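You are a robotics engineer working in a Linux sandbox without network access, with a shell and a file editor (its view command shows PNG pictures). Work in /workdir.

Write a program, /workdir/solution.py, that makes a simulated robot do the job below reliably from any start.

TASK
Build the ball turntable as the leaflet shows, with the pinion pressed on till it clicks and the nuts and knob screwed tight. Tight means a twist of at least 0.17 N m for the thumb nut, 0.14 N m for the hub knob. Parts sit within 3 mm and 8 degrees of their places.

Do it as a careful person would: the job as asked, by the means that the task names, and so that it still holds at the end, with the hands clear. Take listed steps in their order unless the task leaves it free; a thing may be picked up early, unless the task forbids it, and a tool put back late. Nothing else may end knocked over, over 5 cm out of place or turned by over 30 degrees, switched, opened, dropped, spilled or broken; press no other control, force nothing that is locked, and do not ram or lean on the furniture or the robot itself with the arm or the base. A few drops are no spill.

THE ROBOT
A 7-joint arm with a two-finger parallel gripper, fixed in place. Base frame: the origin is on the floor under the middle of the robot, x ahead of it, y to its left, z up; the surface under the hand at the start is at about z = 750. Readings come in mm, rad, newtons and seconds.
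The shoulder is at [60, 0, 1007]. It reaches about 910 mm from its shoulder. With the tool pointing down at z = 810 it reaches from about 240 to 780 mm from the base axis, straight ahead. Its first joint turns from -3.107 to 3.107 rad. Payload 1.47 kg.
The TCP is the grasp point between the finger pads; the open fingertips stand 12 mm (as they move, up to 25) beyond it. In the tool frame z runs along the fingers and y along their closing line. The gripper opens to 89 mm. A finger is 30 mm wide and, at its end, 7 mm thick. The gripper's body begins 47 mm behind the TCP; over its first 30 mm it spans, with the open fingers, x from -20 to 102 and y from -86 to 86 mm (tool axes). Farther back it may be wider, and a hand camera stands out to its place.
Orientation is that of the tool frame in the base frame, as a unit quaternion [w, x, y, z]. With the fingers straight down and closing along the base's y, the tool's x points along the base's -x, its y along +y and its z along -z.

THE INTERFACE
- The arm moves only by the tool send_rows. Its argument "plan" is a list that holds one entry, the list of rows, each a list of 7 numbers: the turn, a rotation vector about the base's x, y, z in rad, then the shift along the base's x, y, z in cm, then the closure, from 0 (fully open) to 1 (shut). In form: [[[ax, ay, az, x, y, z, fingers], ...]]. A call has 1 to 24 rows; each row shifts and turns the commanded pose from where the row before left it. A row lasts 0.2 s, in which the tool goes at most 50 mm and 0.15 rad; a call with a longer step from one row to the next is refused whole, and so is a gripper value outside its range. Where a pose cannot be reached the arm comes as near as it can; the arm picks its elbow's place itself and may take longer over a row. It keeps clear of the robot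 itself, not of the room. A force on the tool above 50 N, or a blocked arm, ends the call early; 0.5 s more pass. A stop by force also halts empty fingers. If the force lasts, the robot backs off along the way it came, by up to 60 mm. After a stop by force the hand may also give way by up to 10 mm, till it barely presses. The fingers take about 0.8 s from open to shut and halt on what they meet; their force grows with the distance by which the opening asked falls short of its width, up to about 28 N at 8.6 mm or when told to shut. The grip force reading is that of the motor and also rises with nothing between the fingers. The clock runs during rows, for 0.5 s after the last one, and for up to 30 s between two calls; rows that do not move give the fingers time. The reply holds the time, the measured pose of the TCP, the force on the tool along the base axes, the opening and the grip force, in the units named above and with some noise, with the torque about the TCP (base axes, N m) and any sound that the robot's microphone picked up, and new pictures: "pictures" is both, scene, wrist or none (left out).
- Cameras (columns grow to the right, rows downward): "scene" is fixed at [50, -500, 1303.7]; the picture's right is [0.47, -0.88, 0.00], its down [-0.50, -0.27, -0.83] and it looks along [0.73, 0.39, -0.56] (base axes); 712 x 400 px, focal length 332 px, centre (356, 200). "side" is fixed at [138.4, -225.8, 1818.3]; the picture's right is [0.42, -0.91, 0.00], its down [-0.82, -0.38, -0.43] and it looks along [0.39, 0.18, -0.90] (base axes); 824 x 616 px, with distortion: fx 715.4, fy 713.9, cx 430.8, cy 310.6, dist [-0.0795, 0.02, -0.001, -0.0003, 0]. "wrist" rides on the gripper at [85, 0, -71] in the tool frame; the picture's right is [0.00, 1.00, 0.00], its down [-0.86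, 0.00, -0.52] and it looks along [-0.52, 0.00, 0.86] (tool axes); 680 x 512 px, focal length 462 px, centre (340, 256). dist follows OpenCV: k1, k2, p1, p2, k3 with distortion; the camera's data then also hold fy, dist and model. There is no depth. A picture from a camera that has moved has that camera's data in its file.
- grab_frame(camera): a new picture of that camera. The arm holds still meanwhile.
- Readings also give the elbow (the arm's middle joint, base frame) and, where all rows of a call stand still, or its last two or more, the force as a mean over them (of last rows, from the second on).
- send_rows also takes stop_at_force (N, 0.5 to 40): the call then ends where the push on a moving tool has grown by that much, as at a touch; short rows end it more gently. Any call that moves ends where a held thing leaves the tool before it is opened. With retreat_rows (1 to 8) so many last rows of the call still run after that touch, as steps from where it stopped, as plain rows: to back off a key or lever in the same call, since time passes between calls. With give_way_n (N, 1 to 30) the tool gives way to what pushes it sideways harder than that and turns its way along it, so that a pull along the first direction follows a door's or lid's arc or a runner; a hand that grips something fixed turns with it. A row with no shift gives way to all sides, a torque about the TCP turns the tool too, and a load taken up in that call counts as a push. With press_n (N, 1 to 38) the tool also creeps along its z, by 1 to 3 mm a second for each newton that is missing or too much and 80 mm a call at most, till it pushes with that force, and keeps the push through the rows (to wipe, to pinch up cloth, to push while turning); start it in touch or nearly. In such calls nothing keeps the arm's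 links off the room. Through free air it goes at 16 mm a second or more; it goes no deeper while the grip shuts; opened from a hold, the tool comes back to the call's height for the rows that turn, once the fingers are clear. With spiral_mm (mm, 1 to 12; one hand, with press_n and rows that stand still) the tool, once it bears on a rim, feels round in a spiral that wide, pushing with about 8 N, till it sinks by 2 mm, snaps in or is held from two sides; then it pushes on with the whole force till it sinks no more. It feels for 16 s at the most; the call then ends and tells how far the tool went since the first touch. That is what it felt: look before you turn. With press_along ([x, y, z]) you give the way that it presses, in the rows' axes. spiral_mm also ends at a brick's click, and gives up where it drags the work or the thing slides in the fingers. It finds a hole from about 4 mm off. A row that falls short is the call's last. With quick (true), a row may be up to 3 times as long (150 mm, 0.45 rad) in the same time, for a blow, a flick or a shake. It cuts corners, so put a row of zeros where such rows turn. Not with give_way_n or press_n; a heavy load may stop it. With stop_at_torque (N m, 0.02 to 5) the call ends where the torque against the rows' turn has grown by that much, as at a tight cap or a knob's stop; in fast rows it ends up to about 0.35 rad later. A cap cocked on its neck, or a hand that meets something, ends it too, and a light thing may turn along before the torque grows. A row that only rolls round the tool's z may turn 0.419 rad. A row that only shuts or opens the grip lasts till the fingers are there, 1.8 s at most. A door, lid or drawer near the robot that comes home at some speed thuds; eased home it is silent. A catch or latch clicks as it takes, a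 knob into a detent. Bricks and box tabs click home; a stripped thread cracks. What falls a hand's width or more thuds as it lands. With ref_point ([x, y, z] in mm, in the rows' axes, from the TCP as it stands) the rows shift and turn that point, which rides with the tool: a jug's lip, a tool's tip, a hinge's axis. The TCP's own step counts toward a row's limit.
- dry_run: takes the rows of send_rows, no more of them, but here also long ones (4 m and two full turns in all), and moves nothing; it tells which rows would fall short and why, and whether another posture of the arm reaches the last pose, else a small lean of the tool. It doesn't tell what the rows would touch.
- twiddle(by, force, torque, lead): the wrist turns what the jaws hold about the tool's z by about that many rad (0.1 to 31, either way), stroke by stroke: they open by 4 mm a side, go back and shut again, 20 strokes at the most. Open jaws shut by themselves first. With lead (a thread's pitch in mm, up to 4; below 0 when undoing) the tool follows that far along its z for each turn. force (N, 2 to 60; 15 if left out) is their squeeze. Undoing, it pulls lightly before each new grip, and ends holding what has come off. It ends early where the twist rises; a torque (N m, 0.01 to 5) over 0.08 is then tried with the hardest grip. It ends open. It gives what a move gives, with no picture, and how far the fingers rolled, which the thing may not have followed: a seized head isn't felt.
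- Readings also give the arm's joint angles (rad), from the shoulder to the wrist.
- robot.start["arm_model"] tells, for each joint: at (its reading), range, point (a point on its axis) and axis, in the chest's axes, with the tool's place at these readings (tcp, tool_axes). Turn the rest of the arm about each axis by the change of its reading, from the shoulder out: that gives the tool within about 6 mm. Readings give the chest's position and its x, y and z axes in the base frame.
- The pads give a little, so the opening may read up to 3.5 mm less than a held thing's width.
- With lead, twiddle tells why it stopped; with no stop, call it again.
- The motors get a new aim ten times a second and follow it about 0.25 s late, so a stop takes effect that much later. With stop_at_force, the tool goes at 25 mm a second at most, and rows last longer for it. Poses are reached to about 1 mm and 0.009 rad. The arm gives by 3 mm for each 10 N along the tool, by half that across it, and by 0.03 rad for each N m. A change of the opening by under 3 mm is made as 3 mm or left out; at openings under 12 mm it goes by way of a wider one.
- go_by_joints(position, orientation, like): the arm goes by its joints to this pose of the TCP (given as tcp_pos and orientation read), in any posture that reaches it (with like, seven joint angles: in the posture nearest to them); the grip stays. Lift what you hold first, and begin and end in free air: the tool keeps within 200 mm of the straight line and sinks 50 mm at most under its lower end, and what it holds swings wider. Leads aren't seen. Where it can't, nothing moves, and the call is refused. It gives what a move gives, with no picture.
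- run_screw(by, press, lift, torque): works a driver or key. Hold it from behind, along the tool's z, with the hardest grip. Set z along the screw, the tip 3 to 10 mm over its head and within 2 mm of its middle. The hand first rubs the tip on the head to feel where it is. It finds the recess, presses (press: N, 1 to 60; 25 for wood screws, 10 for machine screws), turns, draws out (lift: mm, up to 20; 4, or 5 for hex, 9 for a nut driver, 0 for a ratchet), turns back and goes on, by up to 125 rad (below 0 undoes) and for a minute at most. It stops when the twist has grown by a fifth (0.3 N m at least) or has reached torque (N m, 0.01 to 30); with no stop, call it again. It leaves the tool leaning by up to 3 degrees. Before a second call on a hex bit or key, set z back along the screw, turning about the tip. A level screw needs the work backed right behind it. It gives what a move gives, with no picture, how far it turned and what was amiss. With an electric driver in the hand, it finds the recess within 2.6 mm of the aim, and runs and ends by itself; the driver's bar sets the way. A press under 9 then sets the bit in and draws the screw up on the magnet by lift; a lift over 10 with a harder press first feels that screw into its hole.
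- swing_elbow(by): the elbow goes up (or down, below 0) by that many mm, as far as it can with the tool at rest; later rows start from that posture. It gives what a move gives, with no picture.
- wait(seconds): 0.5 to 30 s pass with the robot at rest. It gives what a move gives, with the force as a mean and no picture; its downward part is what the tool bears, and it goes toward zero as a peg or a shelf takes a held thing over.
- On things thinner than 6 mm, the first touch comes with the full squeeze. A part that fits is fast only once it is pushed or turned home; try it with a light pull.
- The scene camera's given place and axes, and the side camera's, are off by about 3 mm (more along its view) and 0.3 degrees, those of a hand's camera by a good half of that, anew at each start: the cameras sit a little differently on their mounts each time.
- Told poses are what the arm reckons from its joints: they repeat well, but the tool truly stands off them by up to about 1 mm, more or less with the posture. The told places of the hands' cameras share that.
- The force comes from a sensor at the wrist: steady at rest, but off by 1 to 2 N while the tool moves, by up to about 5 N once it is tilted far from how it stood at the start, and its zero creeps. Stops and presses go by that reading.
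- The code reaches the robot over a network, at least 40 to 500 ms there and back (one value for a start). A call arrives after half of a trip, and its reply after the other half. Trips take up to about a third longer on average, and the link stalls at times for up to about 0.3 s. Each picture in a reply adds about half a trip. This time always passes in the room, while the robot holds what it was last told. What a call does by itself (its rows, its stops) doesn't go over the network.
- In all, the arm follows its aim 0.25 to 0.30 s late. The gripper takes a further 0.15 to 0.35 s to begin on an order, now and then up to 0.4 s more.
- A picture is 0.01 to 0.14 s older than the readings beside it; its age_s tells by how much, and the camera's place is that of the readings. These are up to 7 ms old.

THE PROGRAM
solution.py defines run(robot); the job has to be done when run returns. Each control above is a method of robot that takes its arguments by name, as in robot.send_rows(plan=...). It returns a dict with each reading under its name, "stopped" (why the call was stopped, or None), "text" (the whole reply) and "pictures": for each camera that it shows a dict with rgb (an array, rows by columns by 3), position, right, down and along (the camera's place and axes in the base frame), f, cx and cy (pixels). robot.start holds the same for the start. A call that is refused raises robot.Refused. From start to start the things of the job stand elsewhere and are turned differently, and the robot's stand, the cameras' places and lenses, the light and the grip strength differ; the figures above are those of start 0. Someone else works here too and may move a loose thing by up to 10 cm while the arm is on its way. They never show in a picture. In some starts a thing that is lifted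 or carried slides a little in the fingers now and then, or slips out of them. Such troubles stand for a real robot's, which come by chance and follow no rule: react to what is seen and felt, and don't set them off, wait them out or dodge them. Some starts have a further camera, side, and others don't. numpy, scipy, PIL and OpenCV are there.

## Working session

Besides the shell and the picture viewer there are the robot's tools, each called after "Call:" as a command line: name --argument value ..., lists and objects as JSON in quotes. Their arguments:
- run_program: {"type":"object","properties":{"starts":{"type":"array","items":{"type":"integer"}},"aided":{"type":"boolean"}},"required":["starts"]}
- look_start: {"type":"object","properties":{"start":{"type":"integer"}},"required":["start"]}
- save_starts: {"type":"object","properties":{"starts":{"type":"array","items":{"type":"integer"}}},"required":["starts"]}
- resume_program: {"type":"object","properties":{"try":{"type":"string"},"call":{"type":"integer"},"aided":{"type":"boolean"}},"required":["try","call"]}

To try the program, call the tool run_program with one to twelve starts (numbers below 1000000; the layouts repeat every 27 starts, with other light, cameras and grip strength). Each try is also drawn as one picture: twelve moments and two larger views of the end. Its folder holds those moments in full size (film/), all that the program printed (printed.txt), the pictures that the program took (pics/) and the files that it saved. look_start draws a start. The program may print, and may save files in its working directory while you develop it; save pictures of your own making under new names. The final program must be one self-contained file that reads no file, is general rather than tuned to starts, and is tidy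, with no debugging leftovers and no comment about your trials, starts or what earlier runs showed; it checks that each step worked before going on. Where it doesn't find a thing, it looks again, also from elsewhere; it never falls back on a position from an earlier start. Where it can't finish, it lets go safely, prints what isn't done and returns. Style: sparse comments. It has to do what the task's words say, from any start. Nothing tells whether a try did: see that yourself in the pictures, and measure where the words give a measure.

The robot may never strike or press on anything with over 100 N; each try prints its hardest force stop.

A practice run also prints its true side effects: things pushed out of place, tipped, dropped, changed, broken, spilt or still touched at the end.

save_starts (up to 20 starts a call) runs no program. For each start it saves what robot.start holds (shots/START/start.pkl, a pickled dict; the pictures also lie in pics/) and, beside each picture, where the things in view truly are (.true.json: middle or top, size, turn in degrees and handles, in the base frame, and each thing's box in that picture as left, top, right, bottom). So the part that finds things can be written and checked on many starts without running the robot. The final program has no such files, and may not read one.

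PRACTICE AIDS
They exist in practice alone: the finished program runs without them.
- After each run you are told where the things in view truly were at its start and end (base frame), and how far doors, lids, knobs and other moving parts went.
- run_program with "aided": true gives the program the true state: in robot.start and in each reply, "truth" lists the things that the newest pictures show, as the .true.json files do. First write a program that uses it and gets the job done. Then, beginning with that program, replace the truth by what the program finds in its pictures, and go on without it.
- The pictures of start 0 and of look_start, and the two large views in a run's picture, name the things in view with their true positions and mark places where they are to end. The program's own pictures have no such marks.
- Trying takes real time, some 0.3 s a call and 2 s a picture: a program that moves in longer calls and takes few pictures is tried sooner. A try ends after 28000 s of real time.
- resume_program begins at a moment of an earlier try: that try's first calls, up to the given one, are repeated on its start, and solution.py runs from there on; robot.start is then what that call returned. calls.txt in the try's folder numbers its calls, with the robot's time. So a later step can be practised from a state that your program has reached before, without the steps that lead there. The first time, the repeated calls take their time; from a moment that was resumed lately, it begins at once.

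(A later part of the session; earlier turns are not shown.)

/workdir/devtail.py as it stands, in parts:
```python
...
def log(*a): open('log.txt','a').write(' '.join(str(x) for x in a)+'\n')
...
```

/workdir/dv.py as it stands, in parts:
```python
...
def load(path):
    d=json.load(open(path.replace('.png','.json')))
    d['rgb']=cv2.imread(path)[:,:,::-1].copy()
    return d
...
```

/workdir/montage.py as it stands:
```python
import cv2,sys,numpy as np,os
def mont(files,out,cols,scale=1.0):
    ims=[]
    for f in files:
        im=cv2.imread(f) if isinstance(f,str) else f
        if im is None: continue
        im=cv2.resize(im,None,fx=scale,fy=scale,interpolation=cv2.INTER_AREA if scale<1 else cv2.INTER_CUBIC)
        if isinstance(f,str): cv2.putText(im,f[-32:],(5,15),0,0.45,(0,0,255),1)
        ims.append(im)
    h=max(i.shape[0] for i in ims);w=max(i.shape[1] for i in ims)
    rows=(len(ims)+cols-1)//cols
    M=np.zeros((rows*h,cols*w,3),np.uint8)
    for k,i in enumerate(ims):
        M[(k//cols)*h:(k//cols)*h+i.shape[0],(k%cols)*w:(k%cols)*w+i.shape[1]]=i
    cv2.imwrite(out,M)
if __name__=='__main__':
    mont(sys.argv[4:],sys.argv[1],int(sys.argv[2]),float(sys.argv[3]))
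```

```bash
cd /workdir; cat src/i_hand*
```

```text
# -------------------------------------------------------------------- the job

class Fitter(Bench):
    def __init__(self, robot):
        super().__init__()
        self.arm = Arm(robot)
        self.lens = LENS
        self.doubts = []
        self.surveys = self.searches = 0

    # Looking

    def look(self, *goals):
        return View(self.arm.move(*goals, rest=2, picture=True), self.lens)

    def go(self, goal, gap=None):
        """Goes there over whatever is in the way and takes a picture."""
        arm, step = self.arm, 22 if self.held else 48
        up, *rest = self.route(arm.aim, goal, [arm.gap] + [gap] * (gap is not None))
        rows = arm.rows_to(up, step)
        if gap is not None:
            arm.open_to(gap)
        rows += [row for pose in rest for row in arm.rows_to(pose, step)]
        reply = arm.send(rows + arm.still(2), picture=True)
        self.check_grip()
        if reply["stopped"] or norm(arm.pose.p - goal.p) > 4 or angle_between(arm.pose, goal) > 0.05:
            raise Trouble("the arm didn't get there")
        return View(reply, self.lens)

    def views_of(self, point):
        """A picture from over the point and then, if asked for, a slanting one from elsewhere."""
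        yield self.go(self.overlook(point, self.arm.aim), OPEN)
        yield self.go(self.overlook(point, Pose(R=about_z(2)) @ self.arm.aim, 0), OPEN)

    def survey(self):
        """Pictures of the whole table, each time from other places."""
        arm, (dx, dy) = self.arm, ((0, 0), (-60, 50), (40, -50))[self.surveys % 3]
        poses = [camera_at(vec(520 + dx, 0.65 * y + 60 + dy, 1180), (550, y, TABLE))
                 for y in (420, 210, 0, -210, -400)]
        self.surveys += 1
        if self.base:
            return [self.go(pose, OPEN) for pose in poses[::1 if arm.aim.p[1] > 0 else -1]]
        arm.grip(OPEN)
        arm.by_joints(poses[0])
        views = [self.look(pose) for pose in poses]
        self.lens = lens_from_fingers(views)
        for view in views:
            view.calibrate(self.lens)
        return views

    def find_base(self):
        views = self.survey()
        for base in candidates(BASE, views, lambda p: PLATE, most=4)[:3]:
            view = self.look(hand(base.pose.p + 200 * UP, -PI / 2),
                             hand(base.pose.p + (0, 20, 140), -PI / 2))
            pose, _ = scan(BASE.shape, [base.pose], [view], grid(5, 0.7))
            found = fit(BASE.shape, pose, [view], (3, 3, 2, 0.003, 0.003, 0.02))
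            if found.support > 0.6:
                base.pose, base.placed = found.pose, True
                self.things, self.seats[0].thing = [base], base
                return self.list_parts(views)
        raise Trouble("it is nowhere to be seen")

    def list_parts(self, views, on_base=False):
        """Takes the likeliest things in the views for the parts that are still to go on."""
        placed = [t for t in self.things if t.placed]
        ignored = [self.base.pose(hull) for hull in [LEAFLET, BIN] + [PLATE_BOX] * (not on_base)]
        found = [t for t in self.things if not t.placed]
        for thing in found:
            thing.merit = min(thing.merit, 0.35)
        for kind in {seat.kind: 0 for seat in self.seats if not seat.thing}:
            for thing in candidates(kind, views, self.floor, placed, ignored,
                                    tipped=self.surveys > 1):
                if thing.merit > 0.13:
                    thing.merit *= 0.5 ** sum(k is kind and norm(p - thing.middle) < 12
                                              for k, p in self.doubts)
                    found.append(thing)
        self.things = placed
        for thing in sorted(found, key=lambda t: -t.merit):
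            if (len(self.loose(thing.kind)) < self.wanted(thing.kind)
                    and not any(overlap(thing, other) for other in self.things[1:])):
                self.things.append(thing)

    def close_survey(self):
        views = []
        for k, (y, x) in enumerate(itertools.product((-330, -170, -10, 150, 310), (-170, 80))):
            point = self.base.pose((x, y, 0))
            try:
                views.append(self.go(self.overlook(point, hand(point, 2.0 * k), 0.5, 290), OPEN))
            except Trouble:
                continue
        return views

    def choose(self, kind):
        """The likeliest loose part of this kind; if one is missing, it is looked for first."""
        if len(self.loose(kind)) < self.wanted(kind):
            self.searches += 1
            self.list_parts(self.survey())
            if self.searches % 3 == 0 or not self.loose(kind):
                self.list_parts(self.close_survey(), on_base=True)
        if not self.loose(kind):
            raise Trouble("it is nowhere to be seen")
        return max(self.loose(kind), key=lambda thing: thing.merit)

    def hiding(self, thing, view):
        held = [(self.held.kind.shape, view.tool @ self.hold)] if self.held else []
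        return hiders(self.others(thing), thing.kind, thing.pose) + held

    def measure(self, thing, views, radius):
        """Brings a loose thing's pose up to date; tells whether the last view still shows it."""
        kind, others = thing.kind, self.hiding(thing, views[-1])
        pose, _ = scan(kind.shape, tooth_turns(kind, thing.pose), views[-1:], grid(radius, 0.7),
                       others)
        found = refine(kind, pose, views, others)
        if min(found.merit, scan(kind.shape, [found.pose], views[-1:], others=others)[1]) < 0.2:
            return False
        thing.pose = facing(found.pose, views) if kind is MOTOR else found.pose
        return True

    def follow(self, thing, view):
        """Fits a thing that hardly moves to a new picture, which has its own small errors."""
        found = fit(thing.kind.shape, thing.pose, [view], (0.8, 0.8, 0.4, 0.002, 0.002,
                    0.002 if thing is self.base else 0.02), self.hiding(thing, view))
        if found.count > 40 and found.support > 0.4:
            thing.pose = found.pose
        return found

    def measure_hold(self, view):
        """Where the part is in the hand; it may have slid between the fingers."""
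        shape, tool = self.held.kind.shape, view.tool
        down = unit(-UP + tool.R[:, 1] * tool.R[2, 1])
        slid, _ = scan(shape, [tool @ self.hold], [view], np.arange(-6, 14, 0.4)[:, None] * down)
        prior = tool.inv() @ slid if norm(tool(self.hold.p) - slid.p) > 1.5 else self.hold
        found = fit(shape, prior, [view], (1, 0.3, 0.6, 0.005, 0.02, 0.05), in_hand=True)
        if found.support > 0.35:
            self.hold = found.pose
        return found

    def at_seat(self, seat, views):
        """The part as the views show it at its seat, or hung up above it."""
        kind, target = seat.kind, seat.target()
        others = hiders([t for t in self.things if t.placed], kind, target)
        shifts = np.vstack([grid(1.6, 0.8) + z * UP for z in np.arange(-1, seat.entry + 6)])
        pose, _ = scan(kind.shape, turnings(kind, target, 0.8, UP), views, shifts, others)
        thing = refine(kind, pose, views, others)
        if kind is MOTOR:
            thing.pose = facing(thing.pose, views)
        return thing

    def find_at(self, seat, *views):
        """Looks from two places whether a part is at the seat, and notes it."""
        middle = seat.target()(seat.kind.middle)
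        for view in self.views_of(middle):
            views += (view,)
            if len(views) > 1:
                thing = self.at_seat(seat, views[-2:])
                if thing.merit > 0.25 and (seat.pitch or seat.holds(thing)):
                    break
        self.things = [t for t in self.things if t.placed or norm((t.middle - middle)[:2]) > 8]
        if thing.merit > 0.25:
            self.things.append(thing)
            return thing

    # Handling

    def check_grip(self):
        arm = self.arm
        if self.held and "left the tool" in arm.stopped:
            arm.send(arm.still(4))
        if self.held and arm.gap < self.held.kind.shut + 1.5:
            self.things.remove(self.held)
            self.held = None
            raise Trouble("it slipped out of the fingers")

    def approach(self, thing, seat):
        """Measures the thing and brings the hand before it; gives its next stop and the grasp."""
        arm = self.arm
        view = next((v for v in self.views_of(thing.middle) if self.measure(thing, [v], 12)), None)
        for _ in range(4):
            if not view:
                break
            plans = ((stop, self.plan_grasp(thing, stop, arm.aim))
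                     for stop in self.next_stops(thing, seat))
            stop, plan = next((option for option in plans if option[1]), (None, None))
            if not plan:
                raise Trouble("there is no way to take it")
            thing.pose, tool, opening = plan
            depth = fingertip(opening) - tool.inv()(thing.pose(thing.kind.cloud))[:, 2].min()
            ready = backed(tool, depth + 12)
            if norm(ready.p - arm.aim.p) < 12 and angle_between(ready, arm.aim) < 0.2:
                arm.open_to(opening)
                arm.move(ready)
                return stop, tool
            if not self.measure(thing, [view, self.go(ready, opening)], 4):
                break
        raise Trouble("it isn't where it was seen")

    def take(self, thing, tool):
        arm, kind, ready, opening = self.arm, thing.kind, self.arm.aim, self.arm.gap
        self.shunned.append(tool)
        arm.move(backed(tool, 10), tool, step=10, stop_at_force=6)
        why = "the hand met something"
        if not arm.stopped:
            arm.grip(kind.shut)
            why = "the fingers missed it"
            if (kind.shut + 1.5 if kind.shut else kind.width - 4) < arm.gap < kind.width + 4:
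                planned, reached = tool.inv() @ thing.pose, arm.pose.inv() @ thing.pose
                self.hold = Pose((reached.p[0], planned.p[1], reached.p[2]), planned.R)
                arm.move(raised(arm.aim, 10), step=5, stop_at_force=15)
                why = "it is stuck"
                if "force" not in arm.stopped:
                    self.held = thing
                    view = self.look(raised(arm.aim, 15))
                    self.check_grip()
                    return self.measure_hold(view)
            arm.grip(opening)
        arm.move(ready, step=10)
        raise Trouble(why)

    def pick(self, thing, seat):
        """Takes the thing; gives the seat, or the stop on the way there, that it is held for."""
        try:
            stop, tool = self.approach(thing, seat)
            self.take(thing, tool)
            return stop
        except Trouble:
            if thing in self.things:
                self.things.remove(thing)
                self.doubts.append((thing.kind, thing.middle))
            raise

    def line_up(self, seat):
        """Brings the part just over its seat; gives its height there and the drop."""
        _, way, drop = self.placing(seat, self.hold, self.cloud(seat.target().p))
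        if not way:
            raise Trouble("there is no room for the hand")
        view = self.go(raised(seat.target() @ way, seat.entry + 10) @ self.hold.inv())
        self.measure_hold(view)
        if seat.on:
            self.follow(seat.on.thing, view)
        tool = seat.target() @ way @ self.hold.inv()
        self.arm.settle(raised(tool, seat.entry + 2.5), 0.35 if seat.on else 2)
        self.check_grip()
        return self.arm.pose.p[2] - tool.p[2], drop

    def height_over(self, seat):
        view = self.look()
        self.check_grip()
        self.measure_hold(view)
        return (view.tool(self.hold.p) - seat.target().p)[2]

    def let_go(self):
        thing, self.held = self.held, None
        thing.pose = self.arm.pose @ self.hold
        self.arm.grip(thing.kind.width + 9)

    def back_off(self):
        self.arm.move(backed(self.arm.aim, 12), step=4)
        view = self.look(within_reach(backed(self.arm.aim, 28)))
        self.arm.unwind()
        return view

    def slide_on(self, seat):
        arm = self.arm
        for _ in range(3):
            height, drop = self.line_up(seat)
            for _ in range(2):
                touched = arm.lower(height - drop + 1, 3, 5)
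                height = self.height_over(seat)
                if touched and height > drop + 1.5:
                    arm.press(8, 6, spiral_mm=3)
                    height = self.height_over(seat)
                if height < drop + 1.5:
                    break
            if height < max(drop + 2.5, seat.entry - 15):
                return self.let_go()
            arm.move(raised(arm.aim, seat.entry + 6 - height), step=5)
        raise Trouble("it doesn't go on")

    def lay_on(self, seat):
        height, drop = self.line_up(seat)
        self.arm.lower(height - drop + 1, 1.5, 3)
        self.check_grip()
        self.let_go()

    def start_thread(self, seat):
        height, _ = self.line_up(seat)
        if not self.arm.lower(height + 1, 1, 4) or self.height_over(seat) > seat.entry + 2.5:
            raise Trouble("it doesn't meet its thread")
        self.held.pose, self.held = self.arm.pose @ self.hold, None
        self.arm.twiddle(by=6, lead=seat.pitch, force=20, torque=TIGHT)

    def free_yaw(self, thing, point, gap):
        """The hand straight down at the point, turned so that it has the most room."""
        cloud = self.cloud(point, without=thing)
        return min((hand(point, yaw) for yaw in np.arange(12) * PI / 6), key=lambda tool: (
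            posture_cost(tool) + room_cost(clearance(tool, hand_boxes(gap), cloud))
            + 3 * max(abs(wrist_angle(tool)) - 1, 0) + angle_between(tool, self.arm.aim)))

    def tighten(self, thing, seat):
        """Turns the part down, with the pads over its whole rim, till the twist is reached."""
        arm, kind = self.arm, thing.kind
        for _ in range(5):
            z = max(thing.pose.p[2], seat.target().p[2]) + kind.grip[0] + fingertip(kind.width)
            tool = self.free_yaw(thing, vec(*thing.pose.p[:2], z), kind.width + 12)
            self.go(raised(tool, kind.height + 8), kind.width + 12)
            arm.move(tool, step=5, stop_at_force=5)
            if arm.pose.p[2] > z + 3:
                break
            arm.twiddle(by=31, lead=seat.pitch, force=20, torque=TIGHT)
            if "torque asked for" in arm.stopped:
                return
            found = self.at_seat(seat, [self.look()])
            if found.merit > 0.25:
                thing.pose = found.pose
        self.back_off()
        raise Trouble("it doesn't get tight")

    def press_home(self, thing):
        """Pushes on the part's top with shut fingers till it clicks."""
        arm, top = self.arm, thing.pose.p + UP * (thing.kind.height + fingertip(0))
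        tool = self.free_yaw(thing, top - 2 * UP, 0)
        for force in (22, 30, 38):
            if "snap" in arm.heard:
                return
            self.go(raised(tool, 18), 0)
            arm.settle(raised(tool, 8), 0.8)
            if arm.lower(11, 1, 4):
                arm.press(force, 12)
            arm.move(raised(tool, 18), step=5)
        if "snap" not in arm.heard:
            print("No click was heard from the pinion, though it was pressed hard.")

    def bring(self, thing, seat):
        for _ in range(4):
            stop = self.pick(thing, seat)
            if stop is seat:
                seat.tried, self.arm.heard = True, ""
                place = self.lay_on if seat.kind is BALL else self.slide_on
                return self.start_thread(seat) if seat.pitch else place(seat)
            self.lay_on(stop)
            self.back_off()
        raise Trouble("it can't be taken the right way up")

    def fit_part(self, seat):
        thing = self.find_at(seat) if seat.tried else None
        if not thing or not (seat.pitch or seat.holds(thing)):
            self.bring(thing or self.choose(seat.kind), seat)
            thing = self.find_at(seat, self.back_off())
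        if thing and seat.pitch:
            self.tighten(thing, seat)
            thing = self.find_at(seat, self.back_off())
        if not thing or not seat.holds(thing):
            raise Trouble("it doesn't sit right")
        if seat.kind is PINION:
            self.press_home(thing)
        thing.placed, seat.thing = True, thing

    def complete(self, seat):
        """Fills the seat; on a second call, checks that it still is filled."""
        if seat.thing:
            seat.thing.placed, seat.thing = False, None
        self.searches, self.shunned = 0, []
        for _ in range(12):
            try:
                return self.find_base() if seat.kind is BASE else self.fit_part(seat)
            except Trouble as trouble:
                why = f"{seat.kind.name}: {trouble}"
                print(why)
                self.free_hand()
        raise Trouble(why)

    def free_hand(self):
        try:
            if self.held:
                self.lay_on(self.spare_seat(self.held))
                self.back_off()
        except Trouble:
            if self.held:
                self.arm.lower(self.arm.pose.p[2] - TABLE, 5, 4)
                self.let_go()
                self.back_off()


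def run(robot):
    fitter = Fitter(robot)
    try:
        for seat in fitter.seats + [s for s in fitter.seats if s.kind is BALL]:
            fitter.complete(seat)
        print("The turntable is built.")
    except (Trouble, robot.Refused) as why:
        fitter.free_hand()
        left = ", ".join(seat.kind.name for seat in fitter.seats if not seat.thing)
        print(f"Stopped at {why}. Not done: {left}.")
    fitter.arm.move(within_reach(raised(fitter.arm.aim, max(1030 - fitter.arm.aim.p[2], 0))))
```

```bash
cd /workdir; cat x_scr.py; cat rp.py; cat ed.py; cat tr.sh; ls runs | tail -20; grep -n "TROUBLE\|==\|plan" runs/016_start0/log.txt | head -30
```

```text
_grasps=grasps; INV=[False]
def grasps(kind,tipping,inverted): return _grasps(kind,tipping,inverted or INV[0])
def tip_over(f,thing,tilt):
    INV[0]=tilt>2.4
    stop=f.spare_seat(thing,tilt)
    f.next_stops=lambda t,s:[stop]
    if thing.pose.tilt>.7:
        def m(t,views,r): return True
        f.measure=m
    try:
        f.pick(thing,stop); f.lay_on(stop); f.back_off()
        log('PUT',thing.kind.name,P(thing.pose),thing.middle)
        for v in f.views_of(thing.middle): log('SHOT',thing.kind.name,round(tilt,2),f.arm.robot.n,thing.middle)
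    except Trouble as e:
        log('FAILED',e); INV[0]=False; f.free_hand()
    f.__dict__.pop('measure',None); del f.next_stops; INV[0]=False
def scramble(f):
    nuts,stands=f.loose(NUT),f.loose(STAND); knob,pin=f.loose(KNOB)[0],f.loose(PINION)[0]
    for t,tilts in ((nuts[0],[PI/2,PI]),(nuts[1],[PI/2]),(knob,[PI/2,PI][:1+(f.base.pose.p[1]>0)]),(stands[0],[1.7,PI]),(stands[1],[1.7]),(pin,[PI/2])):
        for tilt in tilts:
            if t in f.things: tip_over(f,t,tilt)
def _run(robot):
    f=Fitter(robot); f.complete(f.seats[0]); scramble(f)
    log('SURVEY',robot.n); f.things=f.things[:1]; f.list_parts(f.survey())
import sys,pickle; sys.path.insert(0,'/workdir')
import sol
from sol import *
import dv
from devrun import readlog
from montage import mont
np.set_printoptions(suppress=True,linewidth=200,precision=2)
KINDS={k.name:k for k in vars(sol).values() if isinstance(k,Kind)}
def P(po): return f'{po.p.round(1)} t{np.degrees(rotvec(leaning(po.R[:,2]*np.sign(po.R[2,2]+1e-9))))[:2].round(1)} y{np.degrees(po.yaw if po.R[2,2]>0 else Pose(R=po.R@DOWN).yaw):.1f}'+(' INV' if po.R[2,2]<-.1 else '')
class Run:
    def __init__(s,run,start):
        s.dir=f'/workdir/runs/{run}_start{start}'
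        s.raw={d['n']:d for d in pickle.load(open(s.dir+'/log.pkl','rb'))}
        s.states=pickle.load(open(s.dir+'/states.pkl','rb'))
        s.lens=Pose(*s.states[-1]['lens'])
    def view(s,n):
        d=s.raw[n]; w=d['pictures']['wrist']
        if 'png' in w: w['rgb']=cv2.imdecode(w.pop('png'),1)[:,:,::-1].copy()
        return dv.mkview(d,s.lens)
    def bench(s,n,what=None):
        """state last recorded at or before call n (not a trouble state)"""
        st=[x for x in s.states if x['n']<=n and not x['what'].startswith('trouble') and (what is None or x['what']==what)][-1]
        b=Fitter.__new__(Fitter); Bench.__init__(b); b.lens=s.lens; b.doubts=[]
        for name,p,R,placed,merit in st['things']:
            t=Thing(KINDS[name],Pose(p,R),merit); t.placed=placed; b.things.append(t)
        for seat in b.seats:
            c=[t for t in b.things if t.placed and t.kind is seat.kind and not any(x.thing is t for x in b.seats)]
            if c and (not seat.on or seat.on.thing):
                t=min(c,key=lambda t:norm(t.pose.p-seat.target().p)) if seat.on else c[0]
                if not seat.on or norm(t.pose.p-seat.target().p)<10: seat.thing=t
        if st['held'] is not None: b.held=b.things[st['held']]; b.hold=Pose(*st['hold'])
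        return b
def crop(v,p,half=30,size=300,items=(),text=''):
    uv=v.project(np.array(p,float)[None])[0]; s=v.f/((p-v.eye)@v.camera.R[:,2]); h=half*s; k=size/2/h
    M=np.array([[k,0,size/2-k*uv[0]],[0,k,size/2-k*uv[1]]])
    im=cv2.warpAffine(v.raw[:,:,::-1].copy(),M,(size,size),flags=cv2.INTER_CUBIC)
    for j,(sh,po) in enumerate(items):
        Pn,_=v.visible(sh,po)
        for u in v.project(po(Pn))@M[:,:2].T+M[:,2]: cv2.circle(im,(int(u[0]*16),int(u[1]*16)),14,[(255,0,255),(0,255,0),(255,255,0)][j%3],-1,cv2.LINE_AA,4)
    cv2.putText(im,text,(3,14),0,.45,(0,0,255),1)
    return im
def nearest(b,kind,p): return min([t for t in b.things if t.kind is kind],key=lambda t:norm(t.middle[:2]-p[:2]))
def sub(path,a,b,cnt=1):
    path='/workdir/src/'+path
    s=open(path).read(); assert a in s,(path,a); open(path,'w').write(s.replace(a,b,cnt))
def cut(path,a,b,new):
    path='/workdir/src/'+path
    s=open(path).read(); i=s.index(a); j=s.index(b,i) if b else len(s); open(path,'w').write(s[:i]+new+s[j:])
# usage: tr.sh run start [before] [after] [nth]
f=runs/$1_start$2/log.txt
n=$(grep -n TROUBLE $f | sed -n "${5:-1}p" | cut -d: -f1)
a=$((n-${3:-8})); [ $a -lt 1 ] && a=1
echo "--- start $2"; sed -n "${a},$((n+${4:-0}))p" $f | cut -c1-${W:-200}
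012_start0
013_start0
013_start27
013_start54
014_start1
014_start4
015_start0
015_start10
015_start14
015_start2
015_start21
015_start23
015_start24
015_start25
015_start3
015_start54
015_start8
015_start9
016_start0
016_start4
1:== base
14:    plan [682.  -37.7 787.6] t[28.6 -0. ] y90.0 INV 42.5 spare [404.3  26.4 750. ] 1.57
18:    plan [681.9 -37.7 786.8] t[28.8 -0.1] y89.9 INV 42.5 spare [404.3  26.4 750. ] 1.57
39:TROUBLE in go the arm didn't get there
42:TROUBLE in go the arm didn't get there
46:    plan [672.1  37.9 787.5] t[-20.3 -20.3] y-45.0 INV 42.5 spare [404.3  26.4 750. ] 1.57
49:TROUBLE in go the arm didn't get there
52:TROUBLE in go the arm didn't get there
55:TROUBLE in go the arm didn't get there
58:TROUBLE in go the arm didn't get there
62:    plan [447.  206.3 781.5] t[ -5.6 -27.8] y-10.4 INV 38 spare [374.1 206.4 750. ] 1.57
64:TROUBLE in go the arm didn't get there
68:TROUBLE in go the arm didn't get there
```

```bash
cd /workdir; python3 -c "
import pickle,numpy as np
np.set_printoptions(suppress=True,linewidth=200,precision=2)
for s in (0,4):
    L=pickle.load(open(f'runs/016_start{s}/log.pkl','rb'))
    print('start',s)
    for d in L[:60]:
        if d['n']>8 and d['n']<70: print(d['n'],np.array(d['tcp_pos']).round(),np.array(d['joint angles']),d['stopped'] and d['stopped'][:60])
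"
```

```text
start 0
9 [682. -74. 831.] [-0.38  0.79  0.15  1.33  0.41  1.19 -2.02] None
11 [681. -47. 806.] [-0.05  0.82 -0.27  1.37  0.73  1.22  0.97] None
16 [682. -38. 812.] [-0.02  0.81 -0.3   1.39  0.75  1.22  0.98] None
18 [392.   6. 789.] [-0.23  0.2  -0.33  2.71  1.44  1.16 -2.88] None
23 [374. -24. 795.] [-0.3   0.19 -0.4   2.71  1.31  1.2  -2.86] None
25 [360.  52. 832.] [-0.99 -0.41  1.45  2.57  3.08 -0.36 -2.05] None
26 [398.  22. 848.] [-1.    1.45  1.78  2.36  1.74 -1.65 -3.06] None
27 [383.  -3. 848.] [-1.3   1.8   1.95  2.52  1.67 -1.65 -3.06] None
28 [640.  56. 831.] [-0.43  1.17  1.27  1.57  1.47 -1.31 -1.45] None
30 [653.  51. 832.] [-0.31  1.18  1.19  1.37  1.54 -1.34 -3.06] None
31 [653.  51. 834.] [-0.3   1.14  1.14  1.38  1.59 -1.3  -3.07] None
32 [653.  50. 839.] [-0.31  1.13  1.14  1.39  1.59 -1.3  -3.06] None
33 [653.  49. 844.] [-0.31  1.12  1.15  1.38  1.6  -1.31 -3.06] None
34 [442. 160. 832.] [-1.    1.04  1.66  2.38  1.81 -0.78 -2.76] None
35 [440. 176. 831.] [-0.8   0.76  1.58  2.45  1.67 -0.77 -3.06] None
36 [439. 175. 849.] [-0.84  0.85  1.67  2.44  1.66 -0.88 -3.06] None
start 4
9 [730.  25. 830.] [-0.34  0.93  0.37  1.16  0.23  1.15 -1.77] None
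11 [732.  52. 806.] [-0.01  0.94 -0.1   1.15  0.64  1.19  1.21] None
16 [732.  61. 800.] [ 0.    0.94 -0.1   1.17  0.64  1.16  1.21] stopped in row 1: the held thing left the tool; the commande
18 [704. 174. 830.] [ 0.73  0.84 -0.47  1.38 -0.19  0.93  1.58] None
20 [712. 142. 806.] [ 0.18  0.68  0.12  1.67 -0.83  0.59 -1.7 ] None
25 [721. 138. 812.] [ 0.16  0.69  0.13  1.63 -0.82  0.6  -1.73] None
27 [443. 108. 790.] [-1.63  1.21  1.19  2.82  0.07 -0.13 -1.83] None
33 [426.  77. 796.] [-1.8   1.14  1.22  2.86  0.04  0.01 -1.83] None
34 [430.  83. 831.] [-1.9   0.43  1.9   2.81  0.14  0.23 -1.21] None
35 [464. 121. 848.] [-1.53 -0.11  1.82  2.38  0.16  0.74 -2.45] None
36 [730. -36. 831.] [-0.59  1.09  0.73  1.04 -0.15  1.25 -1.68] None
37 [730.  36. 807.] [ 0.07  1.02  0.28  1.02 -0.74  1.34 -1.09] None
42 [731.  24. 810.] [ 0.05  1.    0.27  1.04 -0.74  1.33 -1.1 ] None
44 [409. 230. 788.] [ 0.38  0.14  0.07  2.78  2.74  0.85 -3.05] None
50 [385. 205. 795.] [ 0.44  0.03 -0.04  2.9   2.68  0.87 -3.03] None
52 [382. 219. 833.] [ 2.52 -0.01 -1.68  2.52  2.27 -0.21 -2.  ] None
53 [412. 230. 849.] [ 2.7  -1.35 -1.42  2.18  1.63 -1.49 -3.06] None
54 [412. 224. 849.] [ 2.69 -1.57 -1.32  2.2   1.52 -1.65 -3.06] None
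55 [416. 210. 848.] [ 2.64 -1.54 -1.33  2.22  1.54 -1.61 -3.06] None
56 [418. 206. 848.] [ 2.62 -1.54 -1.33  2.22  1.54 -1.61 -3.06] None
57 [419. 207. 848.] [ 2.63 -1.54 -1.33  2.21  1.55 -1.61 -3.06] None
58 [418. 208. 893.] [ 2.65 -1.49 -1.24  2.17  1.63 -1.66 -3.06] None
```

```bash
cd /workdir; python3 -c "
import pickle,numpy as np
s=pickle.load(open('shots/0/start.pkl','rb'))
import json
print(json.dumps(s['arm_model'],default=lambda a:np.array(a).tolist()))
for k in (1,2,3,4,5,6,7): 
    s=pickle.load(open(f'shots/{k}/start.pkl','rb')); print(s['tcp_pos'],s['joint angles'],s['chest position'],s['arm_model']['joints'][1]['point'] if 'joints' in s['arm_model'] else '')
"
```

```text
{"at": [0.80791, 0.03805, 0.00785, 1.76994, 0.00314, 1.33378, -2.32932], "range": [[-3.05433, 3.05433], [-2.02458, 2.05949], [-3.05433, 3.05433], [-0.05236, 3.15905], [-3.05433, 3.05433], [-1.65806, 3.10669], [-3.05433, 3.05433]], "point": [[60.0, 0.0, 0.0], [60.0, 0.0, 0.0], [67.7, 8.0, 292.8], [103.6, 46.2, 290.8], [344.2, 302.0, 285.7], [344.2, 302.0, 285.7], [396.1, 357.5, 188.7]], "axis": [[0.0, 0.0, 1.0], [-0.7228, 0.691, 0.0], [0.0262, 0.0274, 0.9993], [-0.7283, 0.6853, 0.0003], [0.6661, 0.708, -0.2348], [-0.7278, 0.6858, 0.0034], [-0.0025, 0.0023, -1.0]], "slides": [false, false, false, false, false, false, false], "tcp": [395.8, 357.9, 38.9], "tool_axes": [[-1.0, -0.0028, 0.0025], [-0.0028, 1.0, 0.0023], [-0.0025, 0.0023, -1.0]]}
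[408.9, 189.1, 1026.2] [1.169, -0.339, -0.585, 2.152, -0.194, 1.279, -2.475] [0.1, -0.1, 1007.0] 
[472.3, -181.0, 1094.2] [-0.562, -0.094, 0.14, 1.78, 0.012, 1.454, 2.717] [-0.0, -0.0, 1007.0] 
[449.4, 111.1, 1007.8] [1.016, -0.312, -0.658, 2.171, -0.201, 1.227, -2.691] [0.1, -0.2, 1007.0] 
[448.8, 286.4, 1029.9] [0.611, 0.016, 0.024, 1.841, -0.002, 1.286, -2.506] [0.1, 0.0, 1006.9] 
[413.9, -60.4, 1073.8] [-1.562, -0.88, 0.885, 2.079, 0.644, 1.686, 2.328] [-0.1, -0.2, 1007.0] 
[420.9, -162.5, 1061.2] [-0.7, -0.291, 0.237, 2.061, 0.07, 1.365, 2.655] [-0.0, 0.1, 1007.1] 
[372.6, 119.9, 1000.1] [1.101, -0.604, -0.6, 2.389, -0.34, 1.286, -2.456] [-0.0, 0.0, 1006.9] 
```

```bash
cd /workdir; W=150 sh tr.sh 015 10 6 3 1; grep -n TROUBLE runs/015_start10/log.txt | head -20; python3 -c "
import pickle,numpy as np,glob
np.set_printoptions(suppress=True,linewidth=200,precision=2)
for f in sorted(glob.glob('runs/01[45]_start*/log.pkl')):
    L=pickle.load(open(f,'rb')); J=np.array([d['joint angles'] for d in L])
    print(f[5:18],len(J),J.min(0),J.max(0))
"
```

```text
--- start 10
  #91  3  pic t=237 [580.1 -60.2 885.2] F [ 0.2 -0.1  0.1] gap 28.8  
  #92  8  pic t=239 [ 555.7 -104.   888.1] F [ 0.6 -0.9  0. ] gap 89.0  
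    at_seat big gear [0.  0.  0.3] [580.3 -60.  803.4] t[-0.  0.] y-29.9 m 0.65
DONE big gear t=239 cpu=50
== spacer tube
  #93  12  pic t=243 [668.8 241.9 846.8] F [ 0.9 -1.1  0.4] gap 89.0  
TROUBLE in measure it isn't where it was seen
  #94  15  pic t=247 [ 529.6  317.7 1069.5] F [ 0.7 -1.6  0.2] gap 89.0  
  #95  8  pic t=249 [ 529.4  163.1 1073.7] F [ 0.6 -1.2 -0.1] gap 89.0  
  #96  8  pic t=252 [ 529.2    9.2 1079.9] F [ 0.3 -1.4  0.1] gap 89.0  
170:TROUBLE in measure it isn't where it was seen
208:TROUBLE in measure it isn't where it was seen
218:TROUBLE in measure it isn't where it was seen
228:TROUBLE in measure it isn't where it was seen
250:TROUBLE in measure it isn't where it was seen
272:TROUBLE in measure it isn't where it was seen
294:TROUBLE in measure it isn't where it was seen
296:TROUBLE in go the arm didn't get there
298:TROUBLE in go the arm didn't get there
300:TROUBLE in go the arm didn't get there
302:TROUBLE in go the arm didn't get there
303:TROUBLE in complete spacer tube: the arm didn't get there
014_start1/lo 137 [-1.81 -0.21 -0.99  0.96 -1.44  0.11 -2.45] [0.46 1.32 1.62 2.73 1.18 1.58 3.06]
014_start4/lo 145 [-0.73 -0.1  -1.15  0.9  -0.58  0.03 -2.91] [1.32 1.03 0.53 2.65 1.   1.57 3.07]
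015_start0/lo 150 [-0.75 -0.22 -0.76  1.06 -0.67  0.06 -2.95] [0.63 0.93 0.64 2.74 1.24 1.58 3.06]
015_start10/l 122 [-0.54 -1.31 -2.5   1.25 -1.47  0.01 -3.05] [3.06 1.57 0.55 2.88 1.23 1.63 2.03]
015_start14/l 63 [-0.35 -0.19 -1.64  0.89 -0.2  -0.09 -3.06] [2.06 1.11 0.6  2.79 1.48 1.66 0.66]
015_start2/lo 219 [-2.99 -1.7  -2.36  1.02 -1.   -0.01 -2.92] [3.06 1.07 2.63 3.   1.32 1.68 2.82]
015_start21/l 251 [-0.68 -1.58 -2.57  0.96 -1.49 -0.1  -2.93] [2.98 1.01 0.34 2.88 1.06 2.   3.06]
015_start23/l 193 [-0.77 -0.98 -2.3   0.88 -1.08 -0.05 -2.98] [2.97 1.7  0.8  2.86 1.42 1.72 2.66]
015_start24/l 146 [-2.87 -1.81 -0.37  1.24 -0.68  0.29 -2.71] [0.48 0.55 1.87 2.79 1.79 2.17 2.07]
015_start25/l 140 [-0.85 -0.52 -2.6   1.   -0.65 -0.04 -2.37] [2.34 1.18 0.72 2.87 1.49 1.57 3.05]
015_start3/lo 258 [-0.39 -0.8  -2.3   0.95 -0.93  0.07 -2.73] [2.33 1.83 0.41 2.99 1.62 1.85 2.82]
015_start54/l 162 [-0.87 -1.53 -2.26  1.25 -1.35  0.12 -2.34] [2.92 1.53 0.79 2.75 1.25 2.   2.96]
015_start8/lo 193 [-2.29 -0.73 -1.05  0.88 -1.89  0.05 -2.7 ] [1.54 1.29 2.68 2.69 1.21 1.59 3.05]
015_start9/lo 146 [-1.16 -1.38 -2.64  1.32 -0.98  0.06 -2.34] [3.05 0.96 0.64 2.92 1.2  1.61 2.15]
```

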